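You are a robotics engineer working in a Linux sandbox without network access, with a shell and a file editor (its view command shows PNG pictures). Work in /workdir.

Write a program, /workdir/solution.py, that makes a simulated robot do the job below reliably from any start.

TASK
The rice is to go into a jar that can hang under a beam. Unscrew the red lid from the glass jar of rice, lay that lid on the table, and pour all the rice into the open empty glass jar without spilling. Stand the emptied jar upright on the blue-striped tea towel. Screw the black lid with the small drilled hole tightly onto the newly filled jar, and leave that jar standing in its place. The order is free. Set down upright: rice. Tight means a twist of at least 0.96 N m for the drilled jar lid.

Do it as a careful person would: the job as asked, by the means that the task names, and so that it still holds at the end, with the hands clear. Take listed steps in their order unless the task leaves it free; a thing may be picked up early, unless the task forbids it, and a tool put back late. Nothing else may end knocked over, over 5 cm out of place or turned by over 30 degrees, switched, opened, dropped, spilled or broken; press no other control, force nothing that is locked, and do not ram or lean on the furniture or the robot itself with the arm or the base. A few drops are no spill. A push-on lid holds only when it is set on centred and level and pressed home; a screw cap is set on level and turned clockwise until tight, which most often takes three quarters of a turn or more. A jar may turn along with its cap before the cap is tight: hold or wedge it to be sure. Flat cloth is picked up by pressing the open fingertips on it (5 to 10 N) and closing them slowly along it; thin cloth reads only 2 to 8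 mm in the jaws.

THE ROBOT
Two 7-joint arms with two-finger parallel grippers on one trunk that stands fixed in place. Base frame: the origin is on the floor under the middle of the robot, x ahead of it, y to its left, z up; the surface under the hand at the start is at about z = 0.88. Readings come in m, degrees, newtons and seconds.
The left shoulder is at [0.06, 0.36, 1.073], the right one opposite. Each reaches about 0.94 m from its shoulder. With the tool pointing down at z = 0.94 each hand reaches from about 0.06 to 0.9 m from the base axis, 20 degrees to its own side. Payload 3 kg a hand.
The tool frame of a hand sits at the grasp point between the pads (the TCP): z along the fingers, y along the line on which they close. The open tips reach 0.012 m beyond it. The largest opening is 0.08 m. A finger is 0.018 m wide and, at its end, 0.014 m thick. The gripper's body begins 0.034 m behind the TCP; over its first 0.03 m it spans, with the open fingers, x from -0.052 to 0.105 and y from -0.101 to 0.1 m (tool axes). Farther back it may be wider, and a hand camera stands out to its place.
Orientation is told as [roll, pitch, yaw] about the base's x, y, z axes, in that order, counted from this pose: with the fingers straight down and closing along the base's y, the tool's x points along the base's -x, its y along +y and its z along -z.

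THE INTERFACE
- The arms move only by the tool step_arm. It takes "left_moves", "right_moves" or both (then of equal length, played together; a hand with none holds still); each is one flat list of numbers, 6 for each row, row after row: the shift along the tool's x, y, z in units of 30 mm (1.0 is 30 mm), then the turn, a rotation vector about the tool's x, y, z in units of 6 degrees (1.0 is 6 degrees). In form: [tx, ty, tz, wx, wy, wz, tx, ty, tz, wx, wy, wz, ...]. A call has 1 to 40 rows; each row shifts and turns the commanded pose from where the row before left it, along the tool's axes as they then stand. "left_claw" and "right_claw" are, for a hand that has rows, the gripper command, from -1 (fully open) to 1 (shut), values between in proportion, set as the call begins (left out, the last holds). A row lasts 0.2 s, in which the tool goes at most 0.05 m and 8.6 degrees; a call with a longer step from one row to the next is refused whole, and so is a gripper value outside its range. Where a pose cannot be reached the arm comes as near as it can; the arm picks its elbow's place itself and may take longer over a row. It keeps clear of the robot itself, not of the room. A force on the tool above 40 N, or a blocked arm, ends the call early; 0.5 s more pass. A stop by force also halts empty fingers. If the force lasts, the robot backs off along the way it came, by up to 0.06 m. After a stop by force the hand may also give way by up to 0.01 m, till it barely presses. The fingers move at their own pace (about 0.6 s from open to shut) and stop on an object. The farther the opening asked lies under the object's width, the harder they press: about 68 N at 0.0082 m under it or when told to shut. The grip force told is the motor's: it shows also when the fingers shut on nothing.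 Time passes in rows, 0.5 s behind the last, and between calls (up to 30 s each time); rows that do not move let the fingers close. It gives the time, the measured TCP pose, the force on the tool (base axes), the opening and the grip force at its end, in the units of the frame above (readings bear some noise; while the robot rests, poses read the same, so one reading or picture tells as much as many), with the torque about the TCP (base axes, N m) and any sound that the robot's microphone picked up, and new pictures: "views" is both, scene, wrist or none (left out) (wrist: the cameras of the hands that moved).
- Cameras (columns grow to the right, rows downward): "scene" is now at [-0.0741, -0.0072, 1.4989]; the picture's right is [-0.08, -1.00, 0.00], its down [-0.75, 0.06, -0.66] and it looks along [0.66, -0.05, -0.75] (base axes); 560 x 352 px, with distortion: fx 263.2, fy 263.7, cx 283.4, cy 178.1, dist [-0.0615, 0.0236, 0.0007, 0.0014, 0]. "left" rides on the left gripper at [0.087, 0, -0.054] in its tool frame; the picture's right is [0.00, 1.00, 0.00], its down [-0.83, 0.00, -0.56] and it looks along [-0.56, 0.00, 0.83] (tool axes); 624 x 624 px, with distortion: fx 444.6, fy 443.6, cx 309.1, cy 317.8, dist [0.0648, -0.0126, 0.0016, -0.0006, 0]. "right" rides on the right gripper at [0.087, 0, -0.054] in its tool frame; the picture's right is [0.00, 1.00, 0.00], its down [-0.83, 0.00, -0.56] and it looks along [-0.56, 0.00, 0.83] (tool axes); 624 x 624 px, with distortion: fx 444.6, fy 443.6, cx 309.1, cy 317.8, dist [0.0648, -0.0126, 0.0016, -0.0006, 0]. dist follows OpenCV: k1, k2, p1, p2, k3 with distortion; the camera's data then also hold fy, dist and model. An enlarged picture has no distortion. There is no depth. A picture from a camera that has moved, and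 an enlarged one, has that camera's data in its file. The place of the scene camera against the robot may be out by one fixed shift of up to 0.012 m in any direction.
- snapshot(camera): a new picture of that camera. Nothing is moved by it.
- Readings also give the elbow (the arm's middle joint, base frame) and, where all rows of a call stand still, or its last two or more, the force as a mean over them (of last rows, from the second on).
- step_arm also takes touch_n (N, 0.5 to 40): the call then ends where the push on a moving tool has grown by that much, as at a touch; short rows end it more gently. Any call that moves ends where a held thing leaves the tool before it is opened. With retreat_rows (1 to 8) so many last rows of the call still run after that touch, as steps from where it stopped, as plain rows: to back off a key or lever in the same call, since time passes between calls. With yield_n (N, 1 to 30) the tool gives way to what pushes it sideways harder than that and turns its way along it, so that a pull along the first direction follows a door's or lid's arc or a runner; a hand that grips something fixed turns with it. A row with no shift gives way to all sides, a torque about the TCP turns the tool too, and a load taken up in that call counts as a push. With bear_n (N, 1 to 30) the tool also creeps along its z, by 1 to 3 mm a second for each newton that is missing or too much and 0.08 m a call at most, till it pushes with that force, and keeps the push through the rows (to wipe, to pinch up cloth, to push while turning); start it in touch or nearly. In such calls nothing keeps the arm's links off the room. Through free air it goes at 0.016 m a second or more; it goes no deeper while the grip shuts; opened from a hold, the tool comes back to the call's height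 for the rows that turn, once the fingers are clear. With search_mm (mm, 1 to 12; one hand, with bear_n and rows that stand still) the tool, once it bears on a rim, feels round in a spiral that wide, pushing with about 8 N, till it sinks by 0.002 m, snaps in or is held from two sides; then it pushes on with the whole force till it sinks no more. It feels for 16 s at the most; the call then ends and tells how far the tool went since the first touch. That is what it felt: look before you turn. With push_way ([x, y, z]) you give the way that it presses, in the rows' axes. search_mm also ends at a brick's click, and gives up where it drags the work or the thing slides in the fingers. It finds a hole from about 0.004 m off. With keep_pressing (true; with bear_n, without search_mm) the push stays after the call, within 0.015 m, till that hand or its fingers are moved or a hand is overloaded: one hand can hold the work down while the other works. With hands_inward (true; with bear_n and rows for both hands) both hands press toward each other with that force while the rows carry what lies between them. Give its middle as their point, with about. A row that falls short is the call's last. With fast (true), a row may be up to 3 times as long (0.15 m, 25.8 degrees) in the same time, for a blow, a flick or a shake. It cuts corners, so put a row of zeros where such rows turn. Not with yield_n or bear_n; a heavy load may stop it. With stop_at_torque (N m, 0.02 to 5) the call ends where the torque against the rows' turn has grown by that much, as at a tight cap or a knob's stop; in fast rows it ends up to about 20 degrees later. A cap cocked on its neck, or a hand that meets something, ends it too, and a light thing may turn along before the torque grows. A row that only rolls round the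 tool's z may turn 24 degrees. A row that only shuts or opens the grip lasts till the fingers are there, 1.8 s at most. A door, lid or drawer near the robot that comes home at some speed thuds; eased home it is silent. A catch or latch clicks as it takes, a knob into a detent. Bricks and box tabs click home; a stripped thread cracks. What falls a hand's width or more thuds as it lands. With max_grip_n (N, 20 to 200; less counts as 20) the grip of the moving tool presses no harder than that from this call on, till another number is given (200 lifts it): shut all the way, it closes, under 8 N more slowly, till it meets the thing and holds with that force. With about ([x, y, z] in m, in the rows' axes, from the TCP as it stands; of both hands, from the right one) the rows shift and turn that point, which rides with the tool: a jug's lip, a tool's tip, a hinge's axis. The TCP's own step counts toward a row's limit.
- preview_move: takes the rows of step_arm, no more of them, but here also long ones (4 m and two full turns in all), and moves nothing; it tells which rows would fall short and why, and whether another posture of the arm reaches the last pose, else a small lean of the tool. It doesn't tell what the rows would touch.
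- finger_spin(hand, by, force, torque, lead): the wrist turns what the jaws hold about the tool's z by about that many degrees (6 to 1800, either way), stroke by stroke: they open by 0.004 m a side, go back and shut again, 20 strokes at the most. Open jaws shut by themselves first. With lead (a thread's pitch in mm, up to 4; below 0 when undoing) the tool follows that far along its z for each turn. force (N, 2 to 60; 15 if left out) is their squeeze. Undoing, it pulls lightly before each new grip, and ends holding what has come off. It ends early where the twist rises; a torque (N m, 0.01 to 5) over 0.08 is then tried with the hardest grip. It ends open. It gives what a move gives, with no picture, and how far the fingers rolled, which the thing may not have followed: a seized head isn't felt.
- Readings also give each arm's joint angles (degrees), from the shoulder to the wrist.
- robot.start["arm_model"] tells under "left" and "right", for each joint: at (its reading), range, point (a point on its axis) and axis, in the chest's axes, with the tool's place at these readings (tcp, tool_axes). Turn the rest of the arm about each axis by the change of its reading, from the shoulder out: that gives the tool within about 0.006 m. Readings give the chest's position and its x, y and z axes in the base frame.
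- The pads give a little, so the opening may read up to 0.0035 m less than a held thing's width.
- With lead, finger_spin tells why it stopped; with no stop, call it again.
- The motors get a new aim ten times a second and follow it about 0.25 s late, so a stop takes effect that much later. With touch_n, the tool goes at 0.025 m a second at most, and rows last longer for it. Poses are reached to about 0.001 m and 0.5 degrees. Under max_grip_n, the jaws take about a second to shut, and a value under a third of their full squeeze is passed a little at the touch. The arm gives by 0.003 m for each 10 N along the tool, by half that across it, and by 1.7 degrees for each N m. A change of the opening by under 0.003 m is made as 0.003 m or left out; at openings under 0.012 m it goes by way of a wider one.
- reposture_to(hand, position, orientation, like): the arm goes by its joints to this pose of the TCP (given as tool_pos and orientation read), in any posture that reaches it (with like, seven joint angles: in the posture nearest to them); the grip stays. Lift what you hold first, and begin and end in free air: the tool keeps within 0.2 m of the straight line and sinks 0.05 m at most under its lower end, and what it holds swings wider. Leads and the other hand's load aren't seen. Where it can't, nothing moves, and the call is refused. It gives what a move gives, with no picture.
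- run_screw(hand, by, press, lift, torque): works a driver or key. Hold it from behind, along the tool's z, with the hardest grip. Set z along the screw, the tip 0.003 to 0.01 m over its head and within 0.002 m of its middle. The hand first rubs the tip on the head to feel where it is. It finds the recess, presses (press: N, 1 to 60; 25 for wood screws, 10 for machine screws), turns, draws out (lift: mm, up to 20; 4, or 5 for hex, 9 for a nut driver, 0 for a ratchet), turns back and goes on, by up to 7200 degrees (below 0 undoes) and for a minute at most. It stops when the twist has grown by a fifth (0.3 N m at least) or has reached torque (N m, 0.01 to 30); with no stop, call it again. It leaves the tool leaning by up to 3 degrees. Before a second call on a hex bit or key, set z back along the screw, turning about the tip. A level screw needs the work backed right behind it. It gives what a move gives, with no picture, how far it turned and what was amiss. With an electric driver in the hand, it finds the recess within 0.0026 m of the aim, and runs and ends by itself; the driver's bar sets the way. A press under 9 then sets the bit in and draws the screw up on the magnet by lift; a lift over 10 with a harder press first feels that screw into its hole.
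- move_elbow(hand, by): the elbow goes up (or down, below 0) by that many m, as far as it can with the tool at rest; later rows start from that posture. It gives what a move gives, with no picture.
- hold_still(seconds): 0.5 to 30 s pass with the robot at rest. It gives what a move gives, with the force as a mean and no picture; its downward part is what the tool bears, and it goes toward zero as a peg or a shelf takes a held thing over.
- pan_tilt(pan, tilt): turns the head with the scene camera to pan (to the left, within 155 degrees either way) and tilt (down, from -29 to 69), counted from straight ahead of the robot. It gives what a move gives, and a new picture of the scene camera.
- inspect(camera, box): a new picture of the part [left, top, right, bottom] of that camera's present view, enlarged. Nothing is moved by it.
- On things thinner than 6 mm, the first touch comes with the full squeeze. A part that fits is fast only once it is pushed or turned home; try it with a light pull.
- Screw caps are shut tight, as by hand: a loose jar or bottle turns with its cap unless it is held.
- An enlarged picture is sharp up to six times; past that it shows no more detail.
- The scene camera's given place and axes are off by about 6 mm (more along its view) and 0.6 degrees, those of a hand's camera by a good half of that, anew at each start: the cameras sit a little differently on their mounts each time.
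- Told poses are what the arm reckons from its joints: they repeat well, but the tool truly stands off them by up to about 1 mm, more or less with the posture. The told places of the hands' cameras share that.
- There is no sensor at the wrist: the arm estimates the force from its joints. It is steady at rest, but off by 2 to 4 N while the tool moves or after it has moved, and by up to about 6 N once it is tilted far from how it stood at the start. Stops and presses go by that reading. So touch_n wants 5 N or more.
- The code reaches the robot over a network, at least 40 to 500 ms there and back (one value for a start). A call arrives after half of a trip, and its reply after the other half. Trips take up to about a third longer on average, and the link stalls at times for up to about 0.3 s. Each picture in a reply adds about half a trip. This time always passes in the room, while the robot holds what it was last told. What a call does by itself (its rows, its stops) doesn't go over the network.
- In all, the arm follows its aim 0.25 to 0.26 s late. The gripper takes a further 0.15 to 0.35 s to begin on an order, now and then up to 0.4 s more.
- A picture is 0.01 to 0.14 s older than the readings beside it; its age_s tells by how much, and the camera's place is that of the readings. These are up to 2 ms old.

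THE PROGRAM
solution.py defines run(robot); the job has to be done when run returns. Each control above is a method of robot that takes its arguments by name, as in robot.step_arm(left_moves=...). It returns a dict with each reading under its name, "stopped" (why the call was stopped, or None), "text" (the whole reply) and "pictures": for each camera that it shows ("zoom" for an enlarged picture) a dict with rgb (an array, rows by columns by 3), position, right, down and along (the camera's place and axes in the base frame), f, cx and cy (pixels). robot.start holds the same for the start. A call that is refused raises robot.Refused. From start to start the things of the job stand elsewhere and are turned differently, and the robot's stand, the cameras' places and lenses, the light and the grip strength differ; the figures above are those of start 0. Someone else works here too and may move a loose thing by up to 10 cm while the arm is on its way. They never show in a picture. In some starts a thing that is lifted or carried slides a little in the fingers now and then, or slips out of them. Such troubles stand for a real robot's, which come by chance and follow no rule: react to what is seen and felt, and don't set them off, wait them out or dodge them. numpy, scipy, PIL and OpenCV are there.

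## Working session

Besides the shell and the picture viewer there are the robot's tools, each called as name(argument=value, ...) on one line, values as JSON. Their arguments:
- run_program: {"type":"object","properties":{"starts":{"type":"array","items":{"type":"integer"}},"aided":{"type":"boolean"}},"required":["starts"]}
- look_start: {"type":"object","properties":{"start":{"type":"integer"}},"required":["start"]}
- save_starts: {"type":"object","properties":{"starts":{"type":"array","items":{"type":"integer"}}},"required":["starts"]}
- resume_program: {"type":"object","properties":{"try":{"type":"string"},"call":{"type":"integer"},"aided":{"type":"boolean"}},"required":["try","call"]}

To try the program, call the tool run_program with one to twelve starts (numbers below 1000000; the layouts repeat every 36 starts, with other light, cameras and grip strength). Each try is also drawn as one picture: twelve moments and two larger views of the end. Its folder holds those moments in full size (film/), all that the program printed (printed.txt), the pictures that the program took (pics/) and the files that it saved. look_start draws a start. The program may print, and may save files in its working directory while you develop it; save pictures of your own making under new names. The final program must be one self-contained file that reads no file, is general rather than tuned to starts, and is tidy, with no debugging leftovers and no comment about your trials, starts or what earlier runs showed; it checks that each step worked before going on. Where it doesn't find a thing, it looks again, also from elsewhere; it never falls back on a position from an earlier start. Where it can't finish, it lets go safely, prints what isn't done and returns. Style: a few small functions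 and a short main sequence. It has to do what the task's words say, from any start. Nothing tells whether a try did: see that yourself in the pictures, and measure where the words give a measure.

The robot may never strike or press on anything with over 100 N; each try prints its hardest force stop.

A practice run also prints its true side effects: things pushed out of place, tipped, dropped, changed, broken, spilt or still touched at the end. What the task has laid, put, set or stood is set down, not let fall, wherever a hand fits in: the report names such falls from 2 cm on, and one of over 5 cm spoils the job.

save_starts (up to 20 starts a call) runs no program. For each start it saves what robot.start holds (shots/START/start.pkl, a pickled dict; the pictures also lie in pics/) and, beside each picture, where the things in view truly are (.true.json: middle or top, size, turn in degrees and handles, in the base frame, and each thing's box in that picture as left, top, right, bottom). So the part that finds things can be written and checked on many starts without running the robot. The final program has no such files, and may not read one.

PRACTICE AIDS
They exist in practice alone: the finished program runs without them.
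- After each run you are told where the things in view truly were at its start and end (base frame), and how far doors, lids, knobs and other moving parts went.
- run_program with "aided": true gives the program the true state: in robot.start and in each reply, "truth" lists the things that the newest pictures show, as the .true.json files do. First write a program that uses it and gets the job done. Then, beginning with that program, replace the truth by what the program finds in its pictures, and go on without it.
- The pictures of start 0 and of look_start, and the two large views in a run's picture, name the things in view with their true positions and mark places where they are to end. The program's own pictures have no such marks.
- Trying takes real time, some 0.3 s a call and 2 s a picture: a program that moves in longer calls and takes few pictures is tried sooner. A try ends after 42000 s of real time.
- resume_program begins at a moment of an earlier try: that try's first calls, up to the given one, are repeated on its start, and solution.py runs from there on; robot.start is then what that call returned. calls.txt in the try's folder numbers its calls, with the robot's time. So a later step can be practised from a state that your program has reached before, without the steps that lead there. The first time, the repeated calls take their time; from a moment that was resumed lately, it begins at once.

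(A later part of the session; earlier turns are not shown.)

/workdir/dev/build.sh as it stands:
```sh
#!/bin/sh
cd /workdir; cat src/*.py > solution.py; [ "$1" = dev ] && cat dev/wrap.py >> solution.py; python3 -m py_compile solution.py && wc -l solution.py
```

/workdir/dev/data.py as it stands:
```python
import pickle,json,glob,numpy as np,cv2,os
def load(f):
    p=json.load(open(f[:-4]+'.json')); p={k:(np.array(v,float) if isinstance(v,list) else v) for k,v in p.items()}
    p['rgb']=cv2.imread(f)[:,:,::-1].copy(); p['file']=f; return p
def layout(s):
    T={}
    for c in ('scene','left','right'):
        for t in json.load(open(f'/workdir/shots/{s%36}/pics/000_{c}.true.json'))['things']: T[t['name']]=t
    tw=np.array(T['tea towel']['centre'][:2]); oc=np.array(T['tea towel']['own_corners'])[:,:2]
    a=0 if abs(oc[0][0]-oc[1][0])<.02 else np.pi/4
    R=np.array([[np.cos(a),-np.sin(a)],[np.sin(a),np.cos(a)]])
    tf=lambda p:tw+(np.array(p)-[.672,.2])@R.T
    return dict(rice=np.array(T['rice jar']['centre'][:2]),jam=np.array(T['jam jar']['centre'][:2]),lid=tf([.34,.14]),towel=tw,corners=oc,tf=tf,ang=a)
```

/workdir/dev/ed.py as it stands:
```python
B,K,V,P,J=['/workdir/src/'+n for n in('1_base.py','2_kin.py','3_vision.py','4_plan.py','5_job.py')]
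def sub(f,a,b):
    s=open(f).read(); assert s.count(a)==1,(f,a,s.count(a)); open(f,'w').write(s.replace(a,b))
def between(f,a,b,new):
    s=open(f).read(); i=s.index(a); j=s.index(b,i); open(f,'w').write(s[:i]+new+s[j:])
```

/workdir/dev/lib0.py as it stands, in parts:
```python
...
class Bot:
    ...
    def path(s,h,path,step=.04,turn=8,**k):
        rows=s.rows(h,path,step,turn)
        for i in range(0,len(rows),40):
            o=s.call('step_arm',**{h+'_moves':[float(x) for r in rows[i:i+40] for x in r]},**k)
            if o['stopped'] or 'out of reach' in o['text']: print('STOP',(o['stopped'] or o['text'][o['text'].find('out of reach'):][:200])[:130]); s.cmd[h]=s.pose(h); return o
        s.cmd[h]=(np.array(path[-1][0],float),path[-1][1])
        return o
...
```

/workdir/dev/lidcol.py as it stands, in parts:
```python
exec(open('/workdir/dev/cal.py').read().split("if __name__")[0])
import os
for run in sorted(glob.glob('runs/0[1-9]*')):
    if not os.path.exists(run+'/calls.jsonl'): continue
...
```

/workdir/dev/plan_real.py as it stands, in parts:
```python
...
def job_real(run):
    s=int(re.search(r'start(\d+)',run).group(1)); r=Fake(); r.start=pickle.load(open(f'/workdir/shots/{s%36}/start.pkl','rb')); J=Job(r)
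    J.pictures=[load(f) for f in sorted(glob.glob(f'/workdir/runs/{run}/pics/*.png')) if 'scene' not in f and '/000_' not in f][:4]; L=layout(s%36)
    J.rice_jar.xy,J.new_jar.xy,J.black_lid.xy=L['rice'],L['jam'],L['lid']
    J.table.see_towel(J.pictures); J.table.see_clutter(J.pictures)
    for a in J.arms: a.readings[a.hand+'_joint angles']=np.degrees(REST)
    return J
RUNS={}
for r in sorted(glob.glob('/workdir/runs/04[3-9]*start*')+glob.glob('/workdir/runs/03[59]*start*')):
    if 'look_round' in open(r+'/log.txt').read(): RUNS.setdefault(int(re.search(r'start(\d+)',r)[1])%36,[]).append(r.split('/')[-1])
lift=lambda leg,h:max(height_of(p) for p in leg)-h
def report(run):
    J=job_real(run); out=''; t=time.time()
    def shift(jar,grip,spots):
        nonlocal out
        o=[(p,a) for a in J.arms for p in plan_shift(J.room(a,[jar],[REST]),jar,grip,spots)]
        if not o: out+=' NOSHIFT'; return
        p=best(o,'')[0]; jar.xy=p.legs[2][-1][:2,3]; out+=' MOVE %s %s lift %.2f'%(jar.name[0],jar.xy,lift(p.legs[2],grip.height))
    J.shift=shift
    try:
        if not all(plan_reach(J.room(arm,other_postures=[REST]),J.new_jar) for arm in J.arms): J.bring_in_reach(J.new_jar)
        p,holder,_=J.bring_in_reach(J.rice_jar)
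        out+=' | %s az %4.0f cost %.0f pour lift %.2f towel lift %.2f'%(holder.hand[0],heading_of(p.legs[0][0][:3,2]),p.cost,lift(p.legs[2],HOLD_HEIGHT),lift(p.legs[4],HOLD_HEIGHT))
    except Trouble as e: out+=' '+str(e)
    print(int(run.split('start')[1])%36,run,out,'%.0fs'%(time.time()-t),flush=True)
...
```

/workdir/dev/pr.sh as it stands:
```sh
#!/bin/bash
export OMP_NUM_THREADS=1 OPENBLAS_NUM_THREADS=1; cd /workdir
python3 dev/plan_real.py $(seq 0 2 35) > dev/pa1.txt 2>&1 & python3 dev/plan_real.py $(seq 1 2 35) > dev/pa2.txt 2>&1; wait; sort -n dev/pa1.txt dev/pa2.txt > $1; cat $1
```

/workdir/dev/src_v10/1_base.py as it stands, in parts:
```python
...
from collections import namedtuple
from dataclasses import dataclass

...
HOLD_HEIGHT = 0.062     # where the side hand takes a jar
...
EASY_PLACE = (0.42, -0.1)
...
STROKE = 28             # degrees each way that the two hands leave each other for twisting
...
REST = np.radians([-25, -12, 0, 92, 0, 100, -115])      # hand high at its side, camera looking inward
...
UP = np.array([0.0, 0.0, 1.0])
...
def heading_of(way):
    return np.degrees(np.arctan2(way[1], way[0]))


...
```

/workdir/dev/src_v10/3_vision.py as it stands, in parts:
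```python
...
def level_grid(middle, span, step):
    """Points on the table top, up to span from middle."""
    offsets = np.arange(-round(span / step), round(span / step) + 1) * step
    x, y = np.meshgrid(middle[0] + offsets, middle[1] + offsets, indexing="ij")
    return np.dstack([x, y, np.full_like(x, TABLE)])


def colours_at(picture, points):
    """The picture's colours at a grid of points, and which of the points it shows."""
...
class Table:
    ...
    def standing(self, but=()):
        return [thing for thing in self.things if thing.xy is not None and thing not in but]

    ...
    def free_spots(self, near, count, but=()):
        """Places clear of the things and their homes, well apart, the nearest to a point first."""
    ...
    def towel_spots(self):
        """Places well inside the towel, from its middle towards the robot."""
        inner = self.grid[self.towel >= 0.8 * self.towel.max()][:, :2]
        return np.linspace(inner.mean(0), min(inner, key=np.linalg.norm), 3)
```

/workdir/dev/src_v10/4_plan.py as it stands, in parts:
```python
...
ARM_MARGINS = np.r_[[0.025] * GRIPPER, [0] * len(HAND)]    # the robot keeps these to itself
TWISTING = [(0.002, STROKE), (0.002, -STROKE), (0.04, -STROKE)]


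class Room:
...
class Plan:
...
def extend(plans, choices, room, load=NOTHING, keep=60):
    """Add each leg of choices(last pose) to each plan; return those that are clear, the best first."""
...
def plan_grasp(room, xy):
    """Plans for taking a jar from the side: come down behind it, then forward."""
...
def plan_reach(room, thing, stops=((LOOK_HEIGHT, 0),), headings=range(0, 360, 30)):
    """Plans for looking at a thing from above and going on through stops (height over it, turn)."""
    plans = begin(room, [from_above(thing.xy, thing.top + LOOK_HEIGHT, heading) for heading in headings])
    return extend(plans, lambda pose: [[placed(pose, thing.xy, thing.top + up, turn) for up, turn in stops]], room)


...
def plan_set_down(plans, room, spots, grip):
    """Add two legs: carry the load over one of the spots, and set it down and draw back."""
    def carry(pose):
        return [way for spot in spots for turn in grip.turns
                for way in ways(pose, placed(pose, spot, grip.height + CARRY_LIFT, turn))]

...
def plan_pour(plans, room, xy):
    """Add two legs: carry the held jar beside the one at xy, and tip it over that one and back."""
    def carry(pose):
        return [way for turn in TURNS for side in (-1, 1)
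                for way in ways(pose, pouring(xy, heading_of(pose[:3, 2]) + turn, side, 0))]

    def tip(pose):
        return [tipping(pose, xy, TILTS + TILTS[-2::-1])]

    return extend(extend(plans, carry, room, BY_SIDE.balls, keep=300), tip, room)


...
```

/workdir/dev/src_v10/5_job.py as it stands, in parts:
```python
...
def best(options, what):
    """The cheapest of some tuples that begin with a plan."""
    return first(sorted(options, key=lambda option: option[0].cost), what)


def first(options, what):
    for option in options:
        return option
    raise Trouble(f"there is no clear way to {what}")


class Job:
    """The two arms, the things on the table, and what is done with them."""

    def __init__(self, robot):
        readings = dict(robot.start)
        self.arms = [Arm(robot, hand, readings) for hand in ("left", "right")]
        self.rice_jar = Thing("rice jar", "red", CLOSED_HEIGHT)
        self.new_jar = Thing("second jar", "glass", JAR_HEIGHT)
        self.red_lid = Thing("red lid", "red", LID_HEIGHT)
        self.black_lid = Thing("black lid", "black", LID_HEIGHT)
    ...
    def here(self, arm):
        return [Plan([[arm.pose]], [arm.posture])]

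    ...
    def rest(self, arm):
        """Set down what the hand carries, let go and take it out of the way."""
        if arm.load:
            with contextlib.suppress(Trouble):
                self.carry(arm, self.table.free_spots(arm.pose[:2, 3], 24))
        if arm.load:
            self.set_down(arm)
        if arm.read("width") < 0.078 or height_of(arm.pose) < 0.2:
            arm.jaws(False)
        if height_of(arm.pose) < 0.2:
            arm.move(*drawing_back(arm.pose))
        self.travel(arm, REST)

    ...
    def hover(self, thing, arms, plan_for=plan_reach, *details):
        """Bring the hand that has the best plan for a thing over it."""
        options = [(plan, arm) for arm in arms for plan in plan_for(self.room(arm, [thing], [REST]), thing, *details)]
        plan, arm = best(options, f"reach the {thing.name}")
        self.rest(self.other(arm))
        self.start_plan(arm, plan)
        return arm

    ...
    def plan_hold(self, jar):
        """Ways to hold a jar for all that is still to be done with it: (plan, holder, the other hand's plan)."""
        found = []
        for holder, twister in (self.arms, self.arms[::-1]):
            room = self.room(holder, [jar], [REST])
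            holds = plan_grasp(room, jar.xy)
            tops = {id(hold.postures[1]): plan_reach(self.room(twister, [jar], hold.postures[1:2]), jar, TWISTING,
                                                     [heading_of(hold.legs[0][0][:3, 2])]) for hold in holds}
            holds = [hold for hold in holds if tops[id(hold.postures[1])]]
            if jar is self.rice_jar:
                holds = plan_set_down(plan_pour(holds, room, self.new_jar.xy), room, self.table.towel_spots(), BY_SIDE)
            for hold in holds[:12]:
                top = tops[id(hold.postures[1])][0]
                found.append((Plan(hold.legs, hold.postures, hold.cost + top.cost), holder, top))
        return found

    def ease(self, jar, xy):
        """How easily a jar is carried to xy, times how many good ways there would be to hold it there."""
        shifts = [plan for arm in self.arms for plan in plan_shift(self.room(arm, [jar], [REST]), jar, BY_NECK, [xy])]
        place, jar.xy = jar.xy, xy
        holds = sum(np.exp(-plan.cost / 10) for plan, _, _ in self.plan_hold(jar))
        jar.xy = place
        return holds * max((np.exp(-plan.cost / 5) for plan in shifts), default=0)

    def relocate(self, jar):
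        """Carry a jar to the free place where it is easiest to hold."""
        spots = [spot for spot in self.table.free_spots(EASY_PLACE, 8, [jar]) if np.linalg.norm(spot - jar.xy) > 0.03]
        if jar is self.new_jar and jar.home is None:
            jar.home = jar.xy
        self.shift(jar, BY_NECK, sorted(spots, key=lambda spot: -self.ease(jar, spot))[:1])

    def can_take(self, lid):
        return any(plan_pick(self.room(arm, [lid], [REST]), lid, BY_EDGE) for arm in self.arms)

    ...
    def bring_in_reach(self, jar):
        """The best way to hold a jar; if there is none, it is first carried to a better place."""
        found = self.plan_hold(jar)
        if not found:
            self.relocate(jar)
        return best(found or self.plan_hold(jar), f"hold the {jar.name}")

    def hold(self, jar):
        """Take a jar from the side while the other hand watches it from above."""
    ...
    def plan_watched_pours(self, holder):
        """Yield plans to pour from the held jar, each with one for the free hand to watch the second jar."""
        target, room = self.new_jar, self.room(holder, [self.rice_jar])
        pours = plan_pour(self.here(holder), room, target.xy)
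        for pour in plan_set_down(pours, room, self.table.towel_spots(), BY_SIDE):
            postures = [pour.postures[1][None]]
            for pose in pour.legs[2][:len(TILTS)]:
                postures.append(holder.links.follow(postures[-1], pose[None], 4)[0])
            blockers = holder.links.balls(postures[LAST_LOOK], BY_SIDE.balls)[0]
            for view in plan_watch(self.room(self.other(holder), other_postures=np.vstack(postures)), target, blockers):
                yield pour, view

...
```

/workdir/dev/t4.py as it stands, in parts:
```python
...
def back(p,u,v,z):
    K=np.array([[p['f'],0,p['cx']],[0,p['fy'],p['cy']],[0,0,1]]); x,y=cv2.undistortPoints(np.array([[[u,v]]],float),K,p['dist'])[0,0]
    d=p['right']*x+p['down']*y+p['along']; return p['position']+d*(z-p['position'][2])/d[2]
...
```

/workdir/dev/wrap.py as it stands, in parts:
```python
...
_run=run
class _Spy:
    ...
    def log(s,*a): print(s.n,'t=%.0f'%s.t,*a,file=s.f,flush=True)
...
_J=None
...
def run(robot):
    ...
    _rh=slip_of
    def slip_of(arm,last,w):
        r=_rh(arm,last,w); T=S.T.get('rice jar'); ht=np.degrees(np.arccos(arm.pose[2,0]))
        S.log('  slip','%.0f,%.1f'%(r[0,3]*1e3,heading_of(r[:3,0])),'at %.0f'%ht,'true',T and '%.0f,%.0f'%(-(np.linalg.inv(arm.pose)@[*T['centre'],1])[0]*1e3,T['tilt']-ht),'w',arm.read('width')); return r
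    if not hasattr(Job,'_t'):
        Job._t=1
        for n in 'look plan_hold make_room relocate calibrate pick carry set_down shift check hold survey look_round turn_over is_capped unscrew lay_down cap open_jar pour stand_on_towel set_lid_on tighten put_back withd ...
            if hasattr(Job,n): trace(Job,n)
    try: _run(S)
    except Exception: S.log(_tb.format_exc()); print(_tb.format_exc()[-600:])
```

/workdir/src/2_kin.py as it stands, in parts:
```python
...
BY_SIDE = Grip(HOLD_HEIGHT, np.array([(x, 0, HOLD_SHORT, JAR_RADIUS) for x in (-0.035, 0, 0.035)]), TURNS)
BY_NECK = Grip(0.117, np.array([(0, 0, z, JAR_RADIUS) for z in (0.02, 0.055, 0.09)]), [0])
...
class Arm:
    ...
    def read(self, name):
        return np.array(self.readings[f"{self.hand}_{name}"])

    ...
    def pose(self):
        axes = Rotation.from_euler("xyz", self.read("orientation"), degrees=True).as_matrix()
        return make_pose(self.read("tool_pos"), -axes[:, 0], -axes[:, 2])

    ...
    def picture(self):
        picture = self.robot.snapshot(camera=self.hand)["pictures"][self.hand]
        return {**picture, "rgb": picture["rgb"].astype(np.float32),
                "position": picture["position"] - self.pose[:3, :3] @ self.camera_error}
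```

```bash
cd /workdir; cp -r src dev/src_v11; grep -n "plan_hold\|shift rice\|!!\|relocate" runs/052_start296/log.txt | cut -c1-200 | head -80
```

```text
20:82 t=129   plan_hold rice jar [ 0.232 -0.052] 0 [] 4s
21:82 t=129 relocate rice jar
22:82 t=129   plan_hold rice jar [ 0.41 -0.1 ] 0 [] 5s
23:82 t=129   plan_hold rice jar [ 0.42 -0.16] 0 [] 1s
24:82 t=129   plan_hold rice jar [ 0.4  -0.04] 0 [] 9s
25:82 t=129   plan_hold rice jar [ 0.35 -0.1 ] 0 [] 11s
26:82 t=129   plan_hold rice jar [ 0.36 -0.17] 0 [] 5s
27:82 t=129   plan_hold rice jar [ 0.41 -0.22] 0 [] 1s
28:82 t=129   plan_hold rice jar [ 0.3  -0.14] 0 [] 9s
29:82 t=129   plan_hold rice jar [0.37 0.02] 0 [] 16s
30:82 t=129 shift rice jar  
41:103 t=198   plan_hold rice jar [ 0.4121 -0.099 ] 0 [] 4s
42:103 t=198   !! hold there is no clear way to hold the rice jar 
43:103 t=198   !! unscrew there is no clear way to hold the rice jar 
44:103 t=198   !! open_jar there is no clear way to hold the rice jar 
50:107 t=210   plan_hold rice jar [ 0.4121 -0.099 ] 0 [] 4s
51:107 t=210 relocate rice jar
52:107 t=210   plan_hold rice jar [ 0.42 -0.16] 0 [] 1s
53:107 t=210   plan_hold rice jar [ 0.4  -0.04] 0 [] 6s
54:107 t=210   plan_hold rice jar [ 0.35 -0.1 ] 0 [] 6s
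55:107 t=210   plan_hold rice jar [ 0.36 -0.17] 0 [] 5s
56:107 t=210   plan_hold rice jar [ 0.41 -0.22] 0 [] 1s
57:107 t=210   plan_hold rice jar [ 0.3  -0.14] 0 [] 5s
58:107 t=210   plan_hold rice jar [0.37 0.02] 0 [] 9s
59:107 t=210 shift rice jar  
70:124 t=270   plan_hold rice jar [ 0.4219 -0.1607] 0 [] 1s
71:124 t=270   !! hold there is no clear way to hold the rice jar 
72:124 t=270   !! unscrew there is no clear way to hold the rice jar 
73:124 t=270   !! open_jar there is no clear way to hold the rice jar 
79:128 t=279   plan_hold rice jar [ 0.4219 -0.1607] 0 [] 1s
80:128 t=279 relocate rice jar
81:128 t=279   plan_hold rice jar [ 0.41 -0.1 ] 0 [] 4s
82:128 t=279   plan_hold rice jar [ 0.4  -0.04] 0 [] 6s
83:128 t=279   plan_hold rice jar [ 0.35 -0.1 ] 0 [] 5s
84:128 t=279   plan_hold rice jar [ 0.36 -0.17] 0 [] 3s
85:128 t=279   plan_hold rice jar [ 0.41 -0.22] 0 [] 1s
86:128 t=279   plan_hold rice jar [ 0.3  -0.14] 0 [] 5s
87:128 t=279   plan_hold rice jar [0.37 0.02] 0 [] 8s
88:128 t=279 shift rice jar  
98:145 t=340   plan_hold rice jar [ 0.4113 -0.1014] 0 [] 4s
99:145 t=340   !! hold there is no clear way to hold the rice jar 
100:145 t=340   !! unscrew there is no clear way to hold the rice jar 
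101:145 t=340   !! open_jar there is no clear way to hold the rice jar 
107:149 t=352   plan_hold rice jar [ 0.4113 -0.1014] 0 [] 5s
108:149 t=352 relocate rice jar
109:149 t=352   plan_hold rice jar [ 0.42 -0.16] 0 [] 1s
110:149 t=352   plan_hold rice jar [ 0.4  -0.04] 0 [] 7s
111:149 t=352   plan_hold rice jar [ 0.35 -0.1 ] 0 [] 6s
112:149 t=352   plan_hold rice jar [ 0.36 -0.17] 0 [] 4s
113:149 t=352   plan_hold rice jar [ 0.41 -0.22] 0 [] 1s
114:149 t=352   plan_hold rice jar [ 0.3  -0.14] 0 [] 6s
115:149 t=352   plan_hold rice jar [0.37 0.02] 0 [] 10s
116:149 t=352 shift rice jar  
127:166 t=412   plan_hold rice jar [ 0.4198 -0.1606] 0 [] 1s
128:166 t=412   !! hold there is no clear way to hold the rice jar 
129:166 t=412   !! unscrew there is no clear way to hold the rice jar 
130:166 t=412   !! open_jar there is no clear way to hold the rice jar 
136:171 t=422   plan_hold rice jar [ 0.4198 -0.1606] 0 [] 1s
137:171 t=422 relocate rice jar
138:171 t=422   plan_hold rice jar [ 0.41 -0.1 ] 0 [] 5s
139:171 t=422   plan_hold rice jar [ 0.4  -0.04] 0 [] 11s
140:171 t=422   plan_hold rice jar [ 0.35 -0.1 ] 0 [] 6s
141:171 t=422   plan_hold rice jar [ 0.36 -0.17] 0 [] 4s
142:171 t=422   plan_hold rice jar [ 0.41 -0.22] 0 [] 1s
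143:171 t=422   plan_hold rice jar [ 0.3  -0.14] 0 [] 6s
144:171 t=422   plan_hold rice jar [0.37 0.02] 0 [] 9s
145:171 t=422 shift rice jar  
154:188 t=483   plan_hold rice jar [ 0.4103 -0.1009] 0 [] 4s
155:188 t=483   !! hold there is no clear way to hold the rice jar 
156:188 t=483   !! unscrew there is no clear way to hold the rice jar 
157:188 t=483   !! open_jar there is no clear way to hold the rice jar 
```

```bash
cd /workdir; python3 dev/sum.py 052 | cut -c1-200 | grep -v "slips\|torque grew"
```

```text
== 052_start290 ['250', 't=498']
  cam ['[ 0.7806 -0.5714 -4.    ]', '[-0.2577  2.3137  2.    ]'] min match 0.62 errs 1 1 1 1 1 2 0 0 1 2 2 1 2 0
== 052_start293 ['264', 't=496']
  cam ['[ 0.5044  1.0166 -0.    ]', '[-0.4938 -0.6386 -4.    ]'] min match 0.56 errs 0 2 1 1 1 2 1 0 1 1 2 1 2 0
   209 t=389    right [0.4179, -0.0183, 1.0135] F [1.8, 1.1, -1.5] Tz 0.04 0.07 w 0.0684 g 67.8 ght hand): it sank and bears again, or is held from two sides; the commanded 
== 052_start294 ['248', 't=454']
  cam ['[-1.2249  1.5039 10.    ]', '[-0.254  -3.5852  2.    ]'] min match 0.57 errs 1 1 1 2 1 3 2 1 1 2 4 2 2 2
== 052_start296 ['188', 't=483']
  cam ['[-5.455  -0.5439  4.    ]', '[ 2.9071  4.2908 -2.    ]'] min match 0.69 errs 1 2 1 2 2 2 1 2 2 2 1
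   82 t=129 shift rice jar  
   103 t=198   !! hold there is no clear way to hold the rice jar 
   103 t=198   !! unscrew there is no clear way to hold the rice jar 
   103 t=198   !! open_jar there is no clear way to hold the rice jar 
   107 t=210 shift rice jar  
   124 t=270   !! hold there is no clear way to hold the rice jar 
   124 t=270   !! unscrew there is no clear way to hold the rice jar 
   124 t=270   !! open_jar there is no clear way to hold the rice jar 
   128 t=279 shift rice jar  
   145 t=340   !! hold there is no clear way to hold the rice jar 
   145 t=340   !! unscrew there is no clear way to hold the rice jar 
   145 t=340   !! open_jar there is no clear way to hold the rice jar 
   149 t=352 shift rice jar  
   166 t=412   !! hold there is no clear way to hold the rice jar 
   166 t=412   !! unscrew there is no clear way to hold the rice jar 
   166 t=412   !! open_jar there is no clear way to hold the rice jar 
   171 t=422 shift rice jar  
   188 t=483   !! hold there is no clear way to hold the rice jar 
   188 t=483   !! unscrew there is no clear way to hold the rice jar 
   188 t=483   !! open_jar there is no clear way to hold the rice jar 
== 052_start303 ['319', 't=619']
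  cam ['[ 0.3021 -3.5224 -4.    ]', '[-0.6441 -4.0052 -4.    ]'] min match 0.58 errs 1 2 1 1 1 1 1 2 2 2 0 1 1 1 0 1 2 2 1
   112 t=199    moved jar lid [0.54, 0.06, 0.886] tilt 0 FREE (was [0.28, -0.242, 1.062])
   112 t=199   !! carry the red lid slipped out of the hand 
   112 t=199   !! lay_down the red lid slipped out of the hand 
   112 t=199   !! open_jar the red lid slipped out of the hand 
   154 t=264 shift red lid  
   268 t=516    right [0.3433, 0.0134, 1.0131] F [-1.3, -4.9, 9.2] Tz -0.09 0.02 w 0.0684 g 68.0  lid -87.0 [0.343, 0.013, 1.005] jar 104.0
   sounds {'heard: thud'}
== 052_start307 ['333', 't=658']
  cam ['[-5.745  0.616  2.   ]', '[ 2.2986 -0.8333  2.    ]'] min match 0.52 errs 1 1 1 1 0 0 1 1 1 1 1 0 1 2 1 2 1 1 1
   124 t=230   !! carry the red lid slipped out of the hand 
   124 t=230   !! lay_down the red lid slipped out of the hand 
   124 t=230   !! open_jar the red lid slipped out of the hand 
   170 t=305 shift red lid  
== 052_start309 ['284', 't=573']
  cam ['[-2.0316  3.0367 -0.    ]', '[-3.9899 -0.9719  2.    ]'] min match 0.58 errs 1 1 1 1 1 0 1 0 1 1 0 2 2 1 1 1
   88 t=143 shift rice jar  
== 052_start314 ['275', 't=564']
  cam ['[-1.7376 -1.246   4.    ]', '[-0.6351 -1.595   2.    ]'] min match 0.64 errs 2 1 0 0 0 1 1 1 1 1 0 2 4 0 1 1
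   80 t=137 shift rice jar  
   267 t=551    moved jam jar [0.377, 0.135, 0.942] tilt 0 FREE (was [0.376, 0.131, 0.943])
   267 t=551    moved drilled jar lid [0.377, 0.135, 1.001] tilt 0 FREE (was [0.377, 0.131, 1.001])
== 052_start317 ['253', 't=580']
  cam ['[-1.2684  1.4798  4.    ]', '[-3.7678  0.7377 -0.    ]'] min match 0.55 errs 1 1 0 0 0 0 1 0 0 2 2 0 1 0
   200 t=459    right [0.3797, 0.0288, 1.0144] F [-1.8, 2.7, 5.0] Tz 0.06 0.14 w 0.0683 g 68.4  lid -118.0 [0.38, 0.029, 1.005] jar 94.0
== 052_start323 ['275', 't=514']
  cam ['[ 0.6415 -5.1466  2.    ]', '[ 1.2462 -1.0942 -0.    ]'] min match 0.51 errs 1 1 3 3 3 1 1 1 1 1 1 2 1 1 1
```

```bash
cd /workdir; cat dev/off.py; cat > dev/t33.py <<'E'
exec(open('/workdir/dev/plan_real.py').read().split("if __name__")[0])
J=job_real(sys.argv[1]); jar=J.rice_jar
print(J.new_jar.xy,J.black_lid.xy,J.table.towel_spots())
for xy in [jar.xy]+J.table.free_spots(EASY_PLACE,12,[jar]):
    jar.xy=xy; out=str(xy)
    for holder,twister in (J.arms,J.arms[::-1]):
        room=J.room(holder,[jar],[REST]); holds=plan_grasp(room,xy); n0=len(holds)
        holds=[h for h in holds if plan_reach(J.room(twister,[jar],h.postures[1:2]),jar,TWISTING,[heading_of(h.legs[0][0][:3,2])])]
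        pours=plan_pour(holds,room,J.new_jar.xy); tw=plan_set_down(pours,room,J.table.towel_spots(),BY_SIDE)
        out+=f' | {holder.hand} grasp {n0} top {len(holds)} pour {len(pours)} {[round(p.cost) for p in pours[:1]]} towel {len(tw)}'
    print(out,flush=True)
import matplotlib; matplotlib.use('Agg'); import matplotlib.pyplot as plt
plt.figure(figsize=(10,9)); plt.imshow(J.table.heights,extent=(-.8,.6,1.2,-.2),vmax=.27); plt.colorbar(); plt.xlim(.6,-.8); plt.ylim(0,1.1)
for t in J.table.standing(): plt.plot(t.xy[1],t.xy[0],'ro')
plt.savefig('dev/v.png',dpi=80)
E
python3 dev/t33.py 052_start296
```

```text
import sys,time,pickle,glob,re
exec(''.join(open(f).read() for f in sorted(glob.glob('/workdir/src/*.py'))))
exec(open('/workdir/dev/data.py').read())
np.set_printoptions(precision=3,suppress=True,linewidth=200)
class Fake: pass
def job_from(run,layout_of=None):
    s=int(re.search(r'start(\d+)',run).group(1)); r=Fake(); r.start=pickle.load(open(f'/workdir/shots/{s%36}/start.pkl','rb')); J=Job(r)
    J.pictures=[load(f) for f in sorted(glob.glob(f'/workdir/runs/{run}/pics/*.png')) if 'scene' not in f][:6]; L=layout(s)
    J.rice_jar.xy,J.new_jar.xy,J.black_lid.xy=L['rice'],L['jam'],L['lid']
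    J.table.see_towel(J.pictures); J.table.see_clutter(J.pictures)
    for a in J.arms: a.readings[a.hand+'_joint angles']=np.degrees(REST)
    return J
def mapimg(J,k=4):
    T=J.table; H=T.heights; im=cv2.applyColorMap((H/.3*255).astype(np.uint8),cv2.COLORMAP_JET); im[H==0]=40; im[(H==0)&(T.free>0)]=80; im[(H==0)&(T.free>.07)]=120; im[T.towel>0]=200; near=T.distance_to_things(T.grid); im[(near>.03)&(near<.04)]=(255,0,255)
    return cv2.resize(im[::-1,::-1],None,fx=k,fy=k,interpolation=0)
[0.506 0.05 ] [0.34 0.19] [[0.667 0.259]
 [0.623 0.254]
 [0.58  0.25 ]]
[ 0.232 -0.047] | left grasp 3 top 0 pour 0 [] towel 0 | right grasp 14 top 8 pour 0 [] towel 0
[ 0.41 -0.1 ] | left grasp 15 top 15 pour 9 [37] towel 0 | right grasp 26 top 7 pour 0 [] towel 0
[ 0.42 -0.16] | left grasp 9 top 0 pour 0 [] towel 0 | right grasp 25 top 0 pour 0 [] towel 0
[ 0.4  -0.04] | left grasp 21 top 20 pour 12 [34] towel 0 | right grasp 34 top 14 pour 7 [44] towel 0
[ 0.35 -0.1 ] | left grasp 21 top 21 pour 16 [35] towel 0 | right grasp 44 top 14 pour 0 [] towel 0
[ 0.36 -0.17] | left grasp 12 top 12 pour 10 [38] towel 0 | right grasp 24 top 6 pour 0 [] towel 0
[ 0.41 -0.22] | left grasp 17 top 0 pour 0 [] towel 0 | right grasp 30 top 0 pour 0 [] towel 0
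[ 0.3  -0.14] | left grasp 18 top 18 pour 13 [37] towel 0 | right grasp 44 top 13 pour 0 [] towel 0
[0.37 0.02] | left grasp 38 top 12 pour 14 [37] towel 0 | right grasp 41 top 37 pour 17 [44] towel 0
[ 0.35 -0.23] | left grasp 13 top 13 pour 21 [40] towel 60 | right grasp 42 top 5 pour 0 [] towel 0
[ 0.26 -0.09] | left grasp 8 top 8 pour 10 [42] towel 0 | right grasp 15 top 13 pour 0 [] towel 0
[ 0.29 -0.2 ] | left grasp 4 top 4 pour 5 [40] towel 0 | right grasp 43 top 11 pour 0 [] towel 0
[ 0.42 -0.28] | left grasp 7 top 0 pour 0 [] towel 0 | right grasp 17 top 0 pour 0 [] towel 0Traceback (most recent call last):
  File "/workdir/dev/t33.py", line 12, in <module>
    import matplotlib; matplotlib.use('Agg'); import matplotlib.pyplot as plt
    ^^^^^^^^^^^^^^^^^
ModuleNotFoundError: No module named 'matplotlib'
```

```bash
cd /workdir && python3 - <<'E'
exec(open('/workdir/dev/ed.py').read())
sub(P,'''    """Add two legs: carry the held jar beside the one at xy, and tip it over that one and back."""''',
'''    """Add the legs to carry the held jar beside the one at xy, tip it and, if there is a way, go on to the towel."""''')
sub(P,'''    return extend(extend(plans, carry, room, BY_SIDE.balls, keep=300), tip, room)
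''','''    pours = extend(extend(plans, carry, room, BY_SIDE.balls, keep=300), tip, room)
    onward = plan_set_down(pours, room, room.table.towel_spots(), BY_SIDE)
    return onward + [replace(plan, cost=plan.cost + 100) for plan in pours]
''')
sub(B,"from dataclasses import dataclass","from dataclasses import dataclass, replace")
sub(J,"holds = plan_set_down(plan_pour(holds, room, self.new_jar.xy), room, self.table.towel_spots(), BY_SIDE)","holds = plan_pour(holds, room, self.new_jar.xy)")
sub(J,'''        target, room = self.new_jar, self.room(holder, [self.rice_jar])
        pours = plan_pour(self.here(holder), room, target.xy)
        for pour in plan_set_down(pours, room, self.table.towel_spots(), BY_SIDE):
''','''        target = self.new_jar
        for pour in plan_pour(self.here(holder), self.room(holder, [self.rice_jar]), target.xy):
''')
s=open('dev/plan_real.py').read()
s=s.replace("""        out+=' | %s az %4.0f cost %.0f pour lift %.2f towel lift %.2f'%(holder.hand[0],heading_of(p.legs[0][0][:3,2]),p.cost,lift(p.legs[2],HOLD_HEIGHT),lift(p.legs[4],HOLD_HEIGHT))
""","""        out+=' | %s az %4.0f cost %.0f pour lift %.2f'%(holder.hand[0],heading_of(p.legs[0][0][:3,2]),p.cost,lift(p.legs[2],HOLD_HEIGHT))
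        if len(p.legs)>4: out+=' towel lift %.2f'%lift(p.legs[4],HOLD_HEIGHT)
        else:
            J.rice_jar.xy=None; spots=J.table.free_spots(p.legs[-1][-1][:2,3],24); p.cost=0; p.reserve=0
            q=first((q for some in np.array_split(spots,5) for q in plan_set_down([p],J.room(holder,[],[REST]),some,BY_SIDE)),'park')
            J.rice_jar.xy=q.legs[4][-1][:2,3]; out+=' PARK %s lift %.2f'%(J.rice_jar.xy,lift(q.legs[4],HOLD_HEIGHT)); shift(J.rice_jar,BY_NECK,J.table.towel_spots())
""").replace("glob.glob('/workdir/runs/04[3-9]*start*')","glob.glob('/workdir/runs/04[3-9]*start*')+glob.glob('/workdir/runs/05*start*')").replace("if 'look_round' in open(r+'/log.txt').read()","if os.path.exists(r+'/log.txt') and 'look_round' in open(r+'/log.txt').read()").replace("RUNS={}","import os\nRUNS={}")
open('dev/plan_real.py','w').write(s)
E
sed -i 's/; cat \$1$//' dev/pr.sh; dev/build.sh dev; dev/pr.sh dev/pr5.txt; cat dev/pr5.txt
```

```text
1342 solution.py
                                                            ~~~~~~~~~~~~~^^^^^^^^^^^^^^^^^^^^^^^^^^^^^^^^^^^^^^^^^^^
                                                            ~~~~~~~~~~~~~^^^^^^^^^^^^^^^^^^^^^^^^^^^^^^^^^^^^^^^^^^^
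                           ~~~~~~^^^^^^^^^^^^^^^^^^^^^^^^^^^^^^^^^^^^^
                           ~~~~~~^^^^^^^^^^^^^^^^^^^^^^^^^^^^^^^^^^^^^
    for s in sys.argv[1:]: report(s if '_' in s else RUNS[int(s)][-1])
    for s in sys.argv[1:]: report(s if '_' in s else RUNS[int(s)][-1])
    q=first((q for some in np.array_split(spots,5) for q in plan_set_down([p],J.room(holder,[],[REST]),some,BY_SIDE)),'park')
    q=first((q for some in np.array_split(spots,5) for q in plan_set_down([p],J.room(holder,[],[REST]),some,BY_SIDE)),'park')
    q=first((q for some in np.array_split(spots,5) for q in plan_set_down([p],J.room(holder,[],[REST]),some,BY_SIDE)),'park')
    q=first((q for some in np.array_split(spots,5) for q in plan_set_down([p],J.room(holder,[],[REST]),some,BY_SIDE)),'park')
  File "/workdir/dev/plan_real.py", line 30, in <genexpr>
  File "/workdir/dev/plan_real.py", line 30, in <genexpr>
  File "/workdir/dev/plan_real.py", line 30, in report
  File "/workdir/dev/plan_real.py", line 30, in report
  File "/workdir/dev/plan_real.py", line 35, in <module>
  File "/workdir/dev/plan_real.py", line 35, in <module>
  File "<string>", line 691, in extend
  File "<string>", line 691, in extend
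  File "<string>", line 744, in plan_set_down
  File "<string>", line 744, in plan_set_down
  File "<string>", line 815, in first
  File "<string>", line 815, in first
0 039_start108  | l az  -90 cost 55 pour lift 0.04 towel lift 0.04 6s
Traceback (most recent call last):
Traceback (most recent call last):
numpy._core._exceptions._UFuncOutputCastingError: Cannot cast ufunc 'add' output from dtype('float64') to dtype('int64') with casting rule 'same_kind'
numpy._core._exceptions._UFuncOutputCastingError: Cannot cast ufunc 'add' output from dtype('float64') to dtype('int64') with casting rule 'same_kind'
1 050_start145  MOVE r [ 0.47 -0.04] lift 0.04 | l az -120 cost 48 pour lift 0.04 towel lift 0.04 66s
2 052_start290  | r az  120 cost 84 pour lift 0.15 towel lift 0.04 5s
3 049_start183  | l az  -15 cost 91 pour lift 0.04 towel lift 0.15 4s
4 039_start112  | l az -120 cost 52 pour lift 0.04 towel lift 0.04 10s
5 052_start293  | r az   75 cost 91 pour lift 0.15 towel lift 0.04 4s
6 052_start294  | r az  105 cost 89 pour lift 0.15 towel lift 0.04 3s
7 051_start259  | l az  -90 cost 85 pour lift 0.15 towel lift 0.04 7s
9 043_start117  | l az  -90 cost 86 pour lift 0.15 towel lift 0.04 5s
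```

```bash
cd /workdir && sed -i 's/p.cost=0; p.reserve=0/p.cost=0.; p.reserve=0./' dev/plan_real.py && dev/pr.sh dev/pr5.txt; cat dev/pr5.txt
```

```text
0 039_start108  | l az  -90 cost 55 pour lift 0.04 towel lift 0.04 6s
1 050_start145  MOVE r [ 0.47 -0.04] lift 0.04 | l az -120 cost 48 pour lift 0.04 towel lift 0.04 71s
2 052_start290  | r az  120 cost 84 pour lift 0.15 towel lift 0.04 6s
3 049_start183  | l az  -15 cost 91 pour lift 0.04 towel lift 0.15 4s
4 039_start112  | l az -120 cost 52 pour lift 0.04 towel lift 0.04 10s
5 052_start293  | r az   75 cost 91 pour lift 0.15 towel lift 0.04 4s
6 052_start294  | r az  105 cost 89 pour lift 0.15 towel lift 0.04 3s
7 051_start259  | l az  -90 cost 85 pour lift 0.15 towel lift 0.04 7s
8 052_start296  MOVE r [ 0.35 -0.1 ] lift 0.04 | l az  -15 cost 141 pour lift 0.04 PARK [0.37 0.06] lift 0.04 MOVE r [0.58 0.25] lift 0.04 55s
9 043_start117  | l az  -90 cost 86 pour lift 0.15 towel lift 0.04 5s
10 043_start118  | l az  -15 cost 58 pour lift 0.04 towel lift 0.04 4s
11 051_start263  | l az  -45 cost 183 pour lift 0.15 PARK [0.32 0.25] lift 0.04 MOVE r [0.63 0.2 ] lift 0.04 3s
12 043_start120  MOVE r [ 0.42 -0.1 ] lift 0.04 | l az -120 cost 54 pour lift 0.04 towel lift 0.04 64s
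13 048_start157  MOVE r [ 0.58 -0.17] lift 0.04 | l az    0 cost 54 pour lift 0.04 towel lift 0.04 114s
14 043_start122  | l az -120 cost 86 pour lift 0.15 towel lift 0.04 7s
15 052_start303  | r az  105 cost 90 pour lift 0.15 towel lift 0.04 2s
16 044_start124  | l az  -45 cost 61 pour lift 0.04 towel lift 0.04 4s
17 051_start269  | l az  -45 cost 181 pour lift 0.15 PARK [0.26 0.25] lift 0.04 NOSHIFT 3s
18 048_start162  MOVE s [ 0.55 -0.08] lift 0.04 | l az -120 cost 50 pour lift 0.04 towel lift 0.04 42s
19 052_start307  | r az  105 cost 88 pour lift 0.15 towel lift 0.04 4s
20 050_start164  | l az  -30 cost 144 pour lift 0.04 PARK [ 0.47 -0.15] lift 0.04 MOVE r [0.63 0.2 ] lift 0.04 3s
21 052_start309  MOVE r [ 0.36 -0.05] lift 0.04 | l az   15 cost 52 pour lift 0.04 towel lift 0.04 75s
22 047_start130  | l az -120 cost 57 pour lift 0.04 towel lift 0.04 7s
23 047_start131  | r az   90 cost 88 pour lift 0.15 towel lift 0.04 4s
24 047_start132  | l az -105 cost 53 pour lift 0.04 towel lift 0.04 11s
25 047_start133  | l az -105 cost 88 pour lift 0.15 towel lift 0.04 8s
26 052_start314  | l az  -45 cost 150 pour lift 0.04 PARK [0.26 0.08] lift 0.04 MOVE r [0.58 0.3 ] lift 0.04 4s
27 047_start135  MOVE r [0.36 0.03] lift 0.04 | l az    0 cost 58 pour lift 0.04 towel lift 0.04 67s
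28 049_start244  | l az    0 cost 93 pour lift 0.04 towel lift 0.15 2s
29 052_start317  | r az   75 cost 87 pour lift 0.15 towel lift 0.04 4s
30 050_start174  MOVE r [ 0.59 -0.08] lift 0.04 | l az -105 cost 46 pour lift 0.04 towel lift 0.04 54s
31 035_start103  | l az   15 cost 56 pour lift 0.04 towel lift 0.04 10s
32 035_start104  | l az -120 cost 50 pour lift 0.04 towel lift 0.04 10s
33 051_start141  | l az  -45 cost 60 pour lift 0.04 towel lift 0.04 4s
34 035_start106  | l az -105 cost 53 pour lift 0.04 towel lift 0.04 8s
35 052_start323  | r az  120 cost 83 pour lift 0.15 towel lift 0.04 6s
```

```bash
cd /workdir && python3 - <<'E'
exec(open('/workdir/dev/ed.py').read())
sub(P,"return onward + [replace(plan, cost=plan.cost + 100) for plan in pours]","return onward + [replace(plan, cost=plan.cost + POOR - 20) for plan in pours]")
sub(P,"return onward + [replace(plan, cost=plan.cost + POOR - 20) for plan in pours]","return onward + [replace(plan, cost=plan.cost + POOR) for plan in pours]")
sub(P,"TWISTING = [(0.002, STROKE), (0.002, -STROKE), (0.04, -STROKE)]\n","TWISTING = [(0.002, STROKE), (0.002, -STROKE), (0.04, -STROKE)]\nPOOR = 110      # the cost from which a plan is only a last resort\n")
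sub(J,'''class Job:
''','''def promise(options):
    """How many good plans there are among such tuples."""
    return sum(np.exp(-option[0].cost / 10) for option in options)


class Job:
''')
sub(J,'''        place, jar.xy = jar.xy, xy
        holds = sum(np.exp(-plan.cost / 10) for plan, _, _ in self.plan_hold(jar))
        jar.xy = place
        return holds * max((np.exp(-plan.cost / 5) for plan in shifts), default=0)

    def relocate(self, jar):
        """Carry a jar to the free place where it is easiest to hold."""
        spots = [spot for spot in self.table.free_spots(EASY_PLACE, 8, [jar]) if np.linalg.norm(spot - jar.xy) > 0.03]
        if jar is self.new_jar and jar.home is None:
            jar.home = jar.xy
        self.shift(jar, BY_NECK, sorted(spots, key=lambda spot: -self.ease(jar, spot))[:1])
''','''        place, jar.xy = jar.xy, xy
        holds = self.plan_hold(jar)
        jar.xy = place
        return promise(holds) * max((np.exp(-plan.cost / 5) for plan in shifts), default=0)

    def relocate(self, jar, to_beat=0.0):
        """Carry a jar to the free place where it is easiest to hold, if there is one that is easy enough."""
        spots = [spot for spot in self.table.free_spots(EASY_PLACE, 10, [jar]) if np.linalg.norm(spot - jar.xy) > 0.03]
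        eases = [self.ease(jar, spot) for spot in spots]
        if max(eases, default=0) > to_beat:
            if jar is self.new_jar and jar.home is None:
                jar.home = jar.xy
            self.shift(jar, BY_NECK, [spots[np.argmax(eases)]])
''')
sub(J,'''        """The best way to hold a jar; if there is none, it is first carried to a better place."""
        found = self.plan_hold(jar)
        if not found:
            self.relocate(jar)
        return best(found or self.plan_hold(jar), f"hold the {jar.name}")
''','''        """The best way to hold a jar; if there is no good one, it is first carried to a better place."""
        holds = self.plan_hold(jar)
        if all(plan.cost > POOR for plan, _, _ in holds):
            self.relocate(jar, promise(holds))
            holds = self.plan_hold(jar)
        return best(holds, f"hold the {jar.name}")
''')
sub(J,"self.carry(arm, self.table.free_spots(arm.pose[:2, 3], 24))","self.carry(arm, self.table.free_spots((arm.pose[:2, 3] + EASY_PLACE) / 2, 24))")
s=open('dev/plan_real.py').read().replace("free_spots(p.legs[-1][-1][:2,3],24)","free_spots((p.legs[-1][-1][:2,3]+EASY_PLACE)/2,24)")
open('dev/plan_real.py','w').write(s)
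E
dev/build.sh dev; export OMP_NUM_THREADS=1 OPENBLAS_NUM_THREADS=1; (python3 dev/plan_real.py 8 11 17 051_start260 043_start116 > dev/pa1.txt 2>&1 &  python3 dev/plan_real.py 20 26 049_start170 049_start161 048_start172 > dev/pa2.txt 2>&1; wait); cat dev/pa1.txt dev/pa2.txt
```

```text
1351 solution.py
8 052_start296  MOVE r [ 0.35 -0.23] lift 0.04 | l az  -90 cost 85 pour lift 0.15 towel lift 0.04 60s
11 051_start263  MOVE r [ 0.53 -0.04] lift 0.04 | l az -120 cost 46 pour lift 0.04 towel lift 0.04 92s
17 051_start269  MOVE r [ 0.52 -0.04] lift 0.04 | l az -105 cost 47 pour lift 0.04 towel lift 0.04 77s
8 051_start260  | r az  135 cost 91 pour lift 0.15 towel lift 0.04 4s
8 043_start116  MOVE r [ 0.3 -0.1] lift 0.04 | l az  -75 cost 91 pour lift 0.15 towel lift 0.04 66s
20 050_start164  MOVE r [ 0.3  -0.07] lift 0.04 | l az  -90 cost 62 pour lift 0.04 towel lift 0.04 97s
26 052_start314  MOVE r [ 0.3 -0.1] lift 0.04 | r az  120 cost 86 pour lift 0.15 towel lift 0.04 76s
26 049_start170  MOVE r [ 0.3 -0.1] lift 0.04 | r az  120 cost 87 pour lift 0.15 towel lift 0.04 75s
17 049_start161  MOVE r [ 0.52 -0.03] lift 0.04 | l az -120 cost 46 pour lift 0.04 towel lift 0.04 67s
28 048_start172  | l az    0 cost 93 pour lift 0.04 towel lift 0.15 2s
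```

```bash
cd /workdir; cat dev/left.py; cat dev/bottom3.py; python3 - <<'E'
s=open('/workdir/dev/wrap.py').read()
s=s.replace("""    try: _run(S)
""","""    try:
        _run(S)
        if _J.rice_jar.xy is not None and _J.rice_jar.home is not None:
            j=_J.rice_jar; j.xy=j.xy-np.array([max(0,j.xy[0]-.72),0]); a=_J.hover(j,_J.arms); p=a.picture(); T=S.T['rice jar']['centre']
            c=colours_at(p,level_grid(T[:2],.04,.00025)+.006*UP)[0]; cv2.imwrite('left.png',c[::-1,::-1,::-1])
""")
open('/workdir/dev/wrap.py','w').write(s)
E
dev/build.sh dev
```

```text
"""crop of the emptied jar on the towel for each run given"""
import sys,json,glob,os,re,numpy as np
from PIL import Image,ImageDraw
ims=[]
for run in sys.argv[1:]:
    log=open(f'runs/{run}/log.txt').read()
    C=[json.loads(l) for l in open(f'runs/{run}/calls.jsonl')]
    pics=sorted(glob.glob(f'runs/{run}/pics/*_left.png')+glob.glob(f'runs/{run}/pics/*_right.png'))
    pics=[p for p in pics if not os.path.basename(p).startswith('000')]
    snaps=[c for c in C if c['name']=='snapshot']
    m=re.search(r'stand_on_towel.*?\n(\d+) t=\d+ +look \w+ rice jar \[ *(\S+) +([^\s\]]+)',log,re.S)
    if not m: continue
    i=[c['n'] for c in snaps].index(int(m[1])); p=pics[i]; d=json.load(open(p[:-4]+'.json'))
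    d=d.get('camera',d) if isinstance(d.get('camera'),dict) else d
    r=np.array([float(m[2]),float(m[3]),.91])-d['position']; u=d['cx']+d['f']*(r@d['right'])/(r@d['along']); v=d['cy']+d['f']*(r@d['down'])/(r@d['along'])
    im=Image.open(p).convert('RGB').crop((int(u-100),int(v-60),int(u+100),int(v+140))).resize((440,440),Image.LANCZOS); ImageDraw.Draw(im).text((3,3),run,fill='yellow'); ims.append(im)
n=min(4,len(ims)); o=Image.new('RGB',(440*n,440*((len(ims)+n-1)//n)))
for i,m in enumerate(ims): o.paste(m,(i%n*440,i//n*440))
o.save('dev/v.png')
exec(open('/workdir/dev/bottom.py').read().split("if __name__")[0])
D=[]
for run in sorted(glob.glob('runs/0[34][0-9]*/calls.jsonl')):
    run=run[:-12]; log=open(run+'/log.txt').read()
    cam=[np.array((x.split()+[0])[:3],float)/1e3 for x in re.findall(r'camera_error \[(.*?)\]',log)]
    C=[json.loads(l) for l in open(run+'/calls.jsonl')]
    for k,(s,pose) in enumerate(views(run)):
        if k or not cam: continue
        p=load(s['file']); p['position']=p['position']-s['pose'][:3,:3]@cam[-2:][s['hand']=='right']
        xy=np.array(s['truth']['jam jar']['centre'][:2]); side=np.sign(pose[:2,1]@(xy-pose[:2,3])); h='left' if s['hand']=='right' else 'right'
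        c=[c for c in C if c['name']=='hold_still'][0]; T=s['truth']['rice jar']
        rel=(np.linalg.inv(pose)@[*T['centre'],1])[:3]*1e3
        b=(pose@[-HOLD_HEIGHT+.004,side*.022,HOLD_SHORT,1])[:3]
        D.append(dict(run=run[5:],crop=colours_at(p,level_grid(b,.02,.0005)+(b[2]-TABLE)*UP)[0],w=c[h+'_width'],g=c[h+'_grip_force'],side=side,h=h,rel=rel,yaw=(T['yaw']-heading_of(pose[:3,2]))))
pickle.dump(D,open('dev/bottoms.pkl','wb'))
for d in sorted(D,key=lambda d:-d['w'])[:30]: print(d['run'],d['h'],d['side'],d['w'],d['g'],np.round(d['rel'],1),round(d['yaw']%30),round(d['yaw']%360))
ims=[]
for d in D:
    im=cv2.resize(np.uint8(np.clip(d['crop']*1.3,0,255)),(130,130)); cv2.putText(im,d['run'].replace('start',''),(2,12),0,.45,(255,255,0)); ims.append(im)
while len(ims)%12: ims.append(0*ims[0])
cv2.imwrite('dev/v.png',np.vstack([np.hstack(ims[i:i+12]) for i in range(0,len(ims),12)])[...,::-1])
1355 solution.py
```

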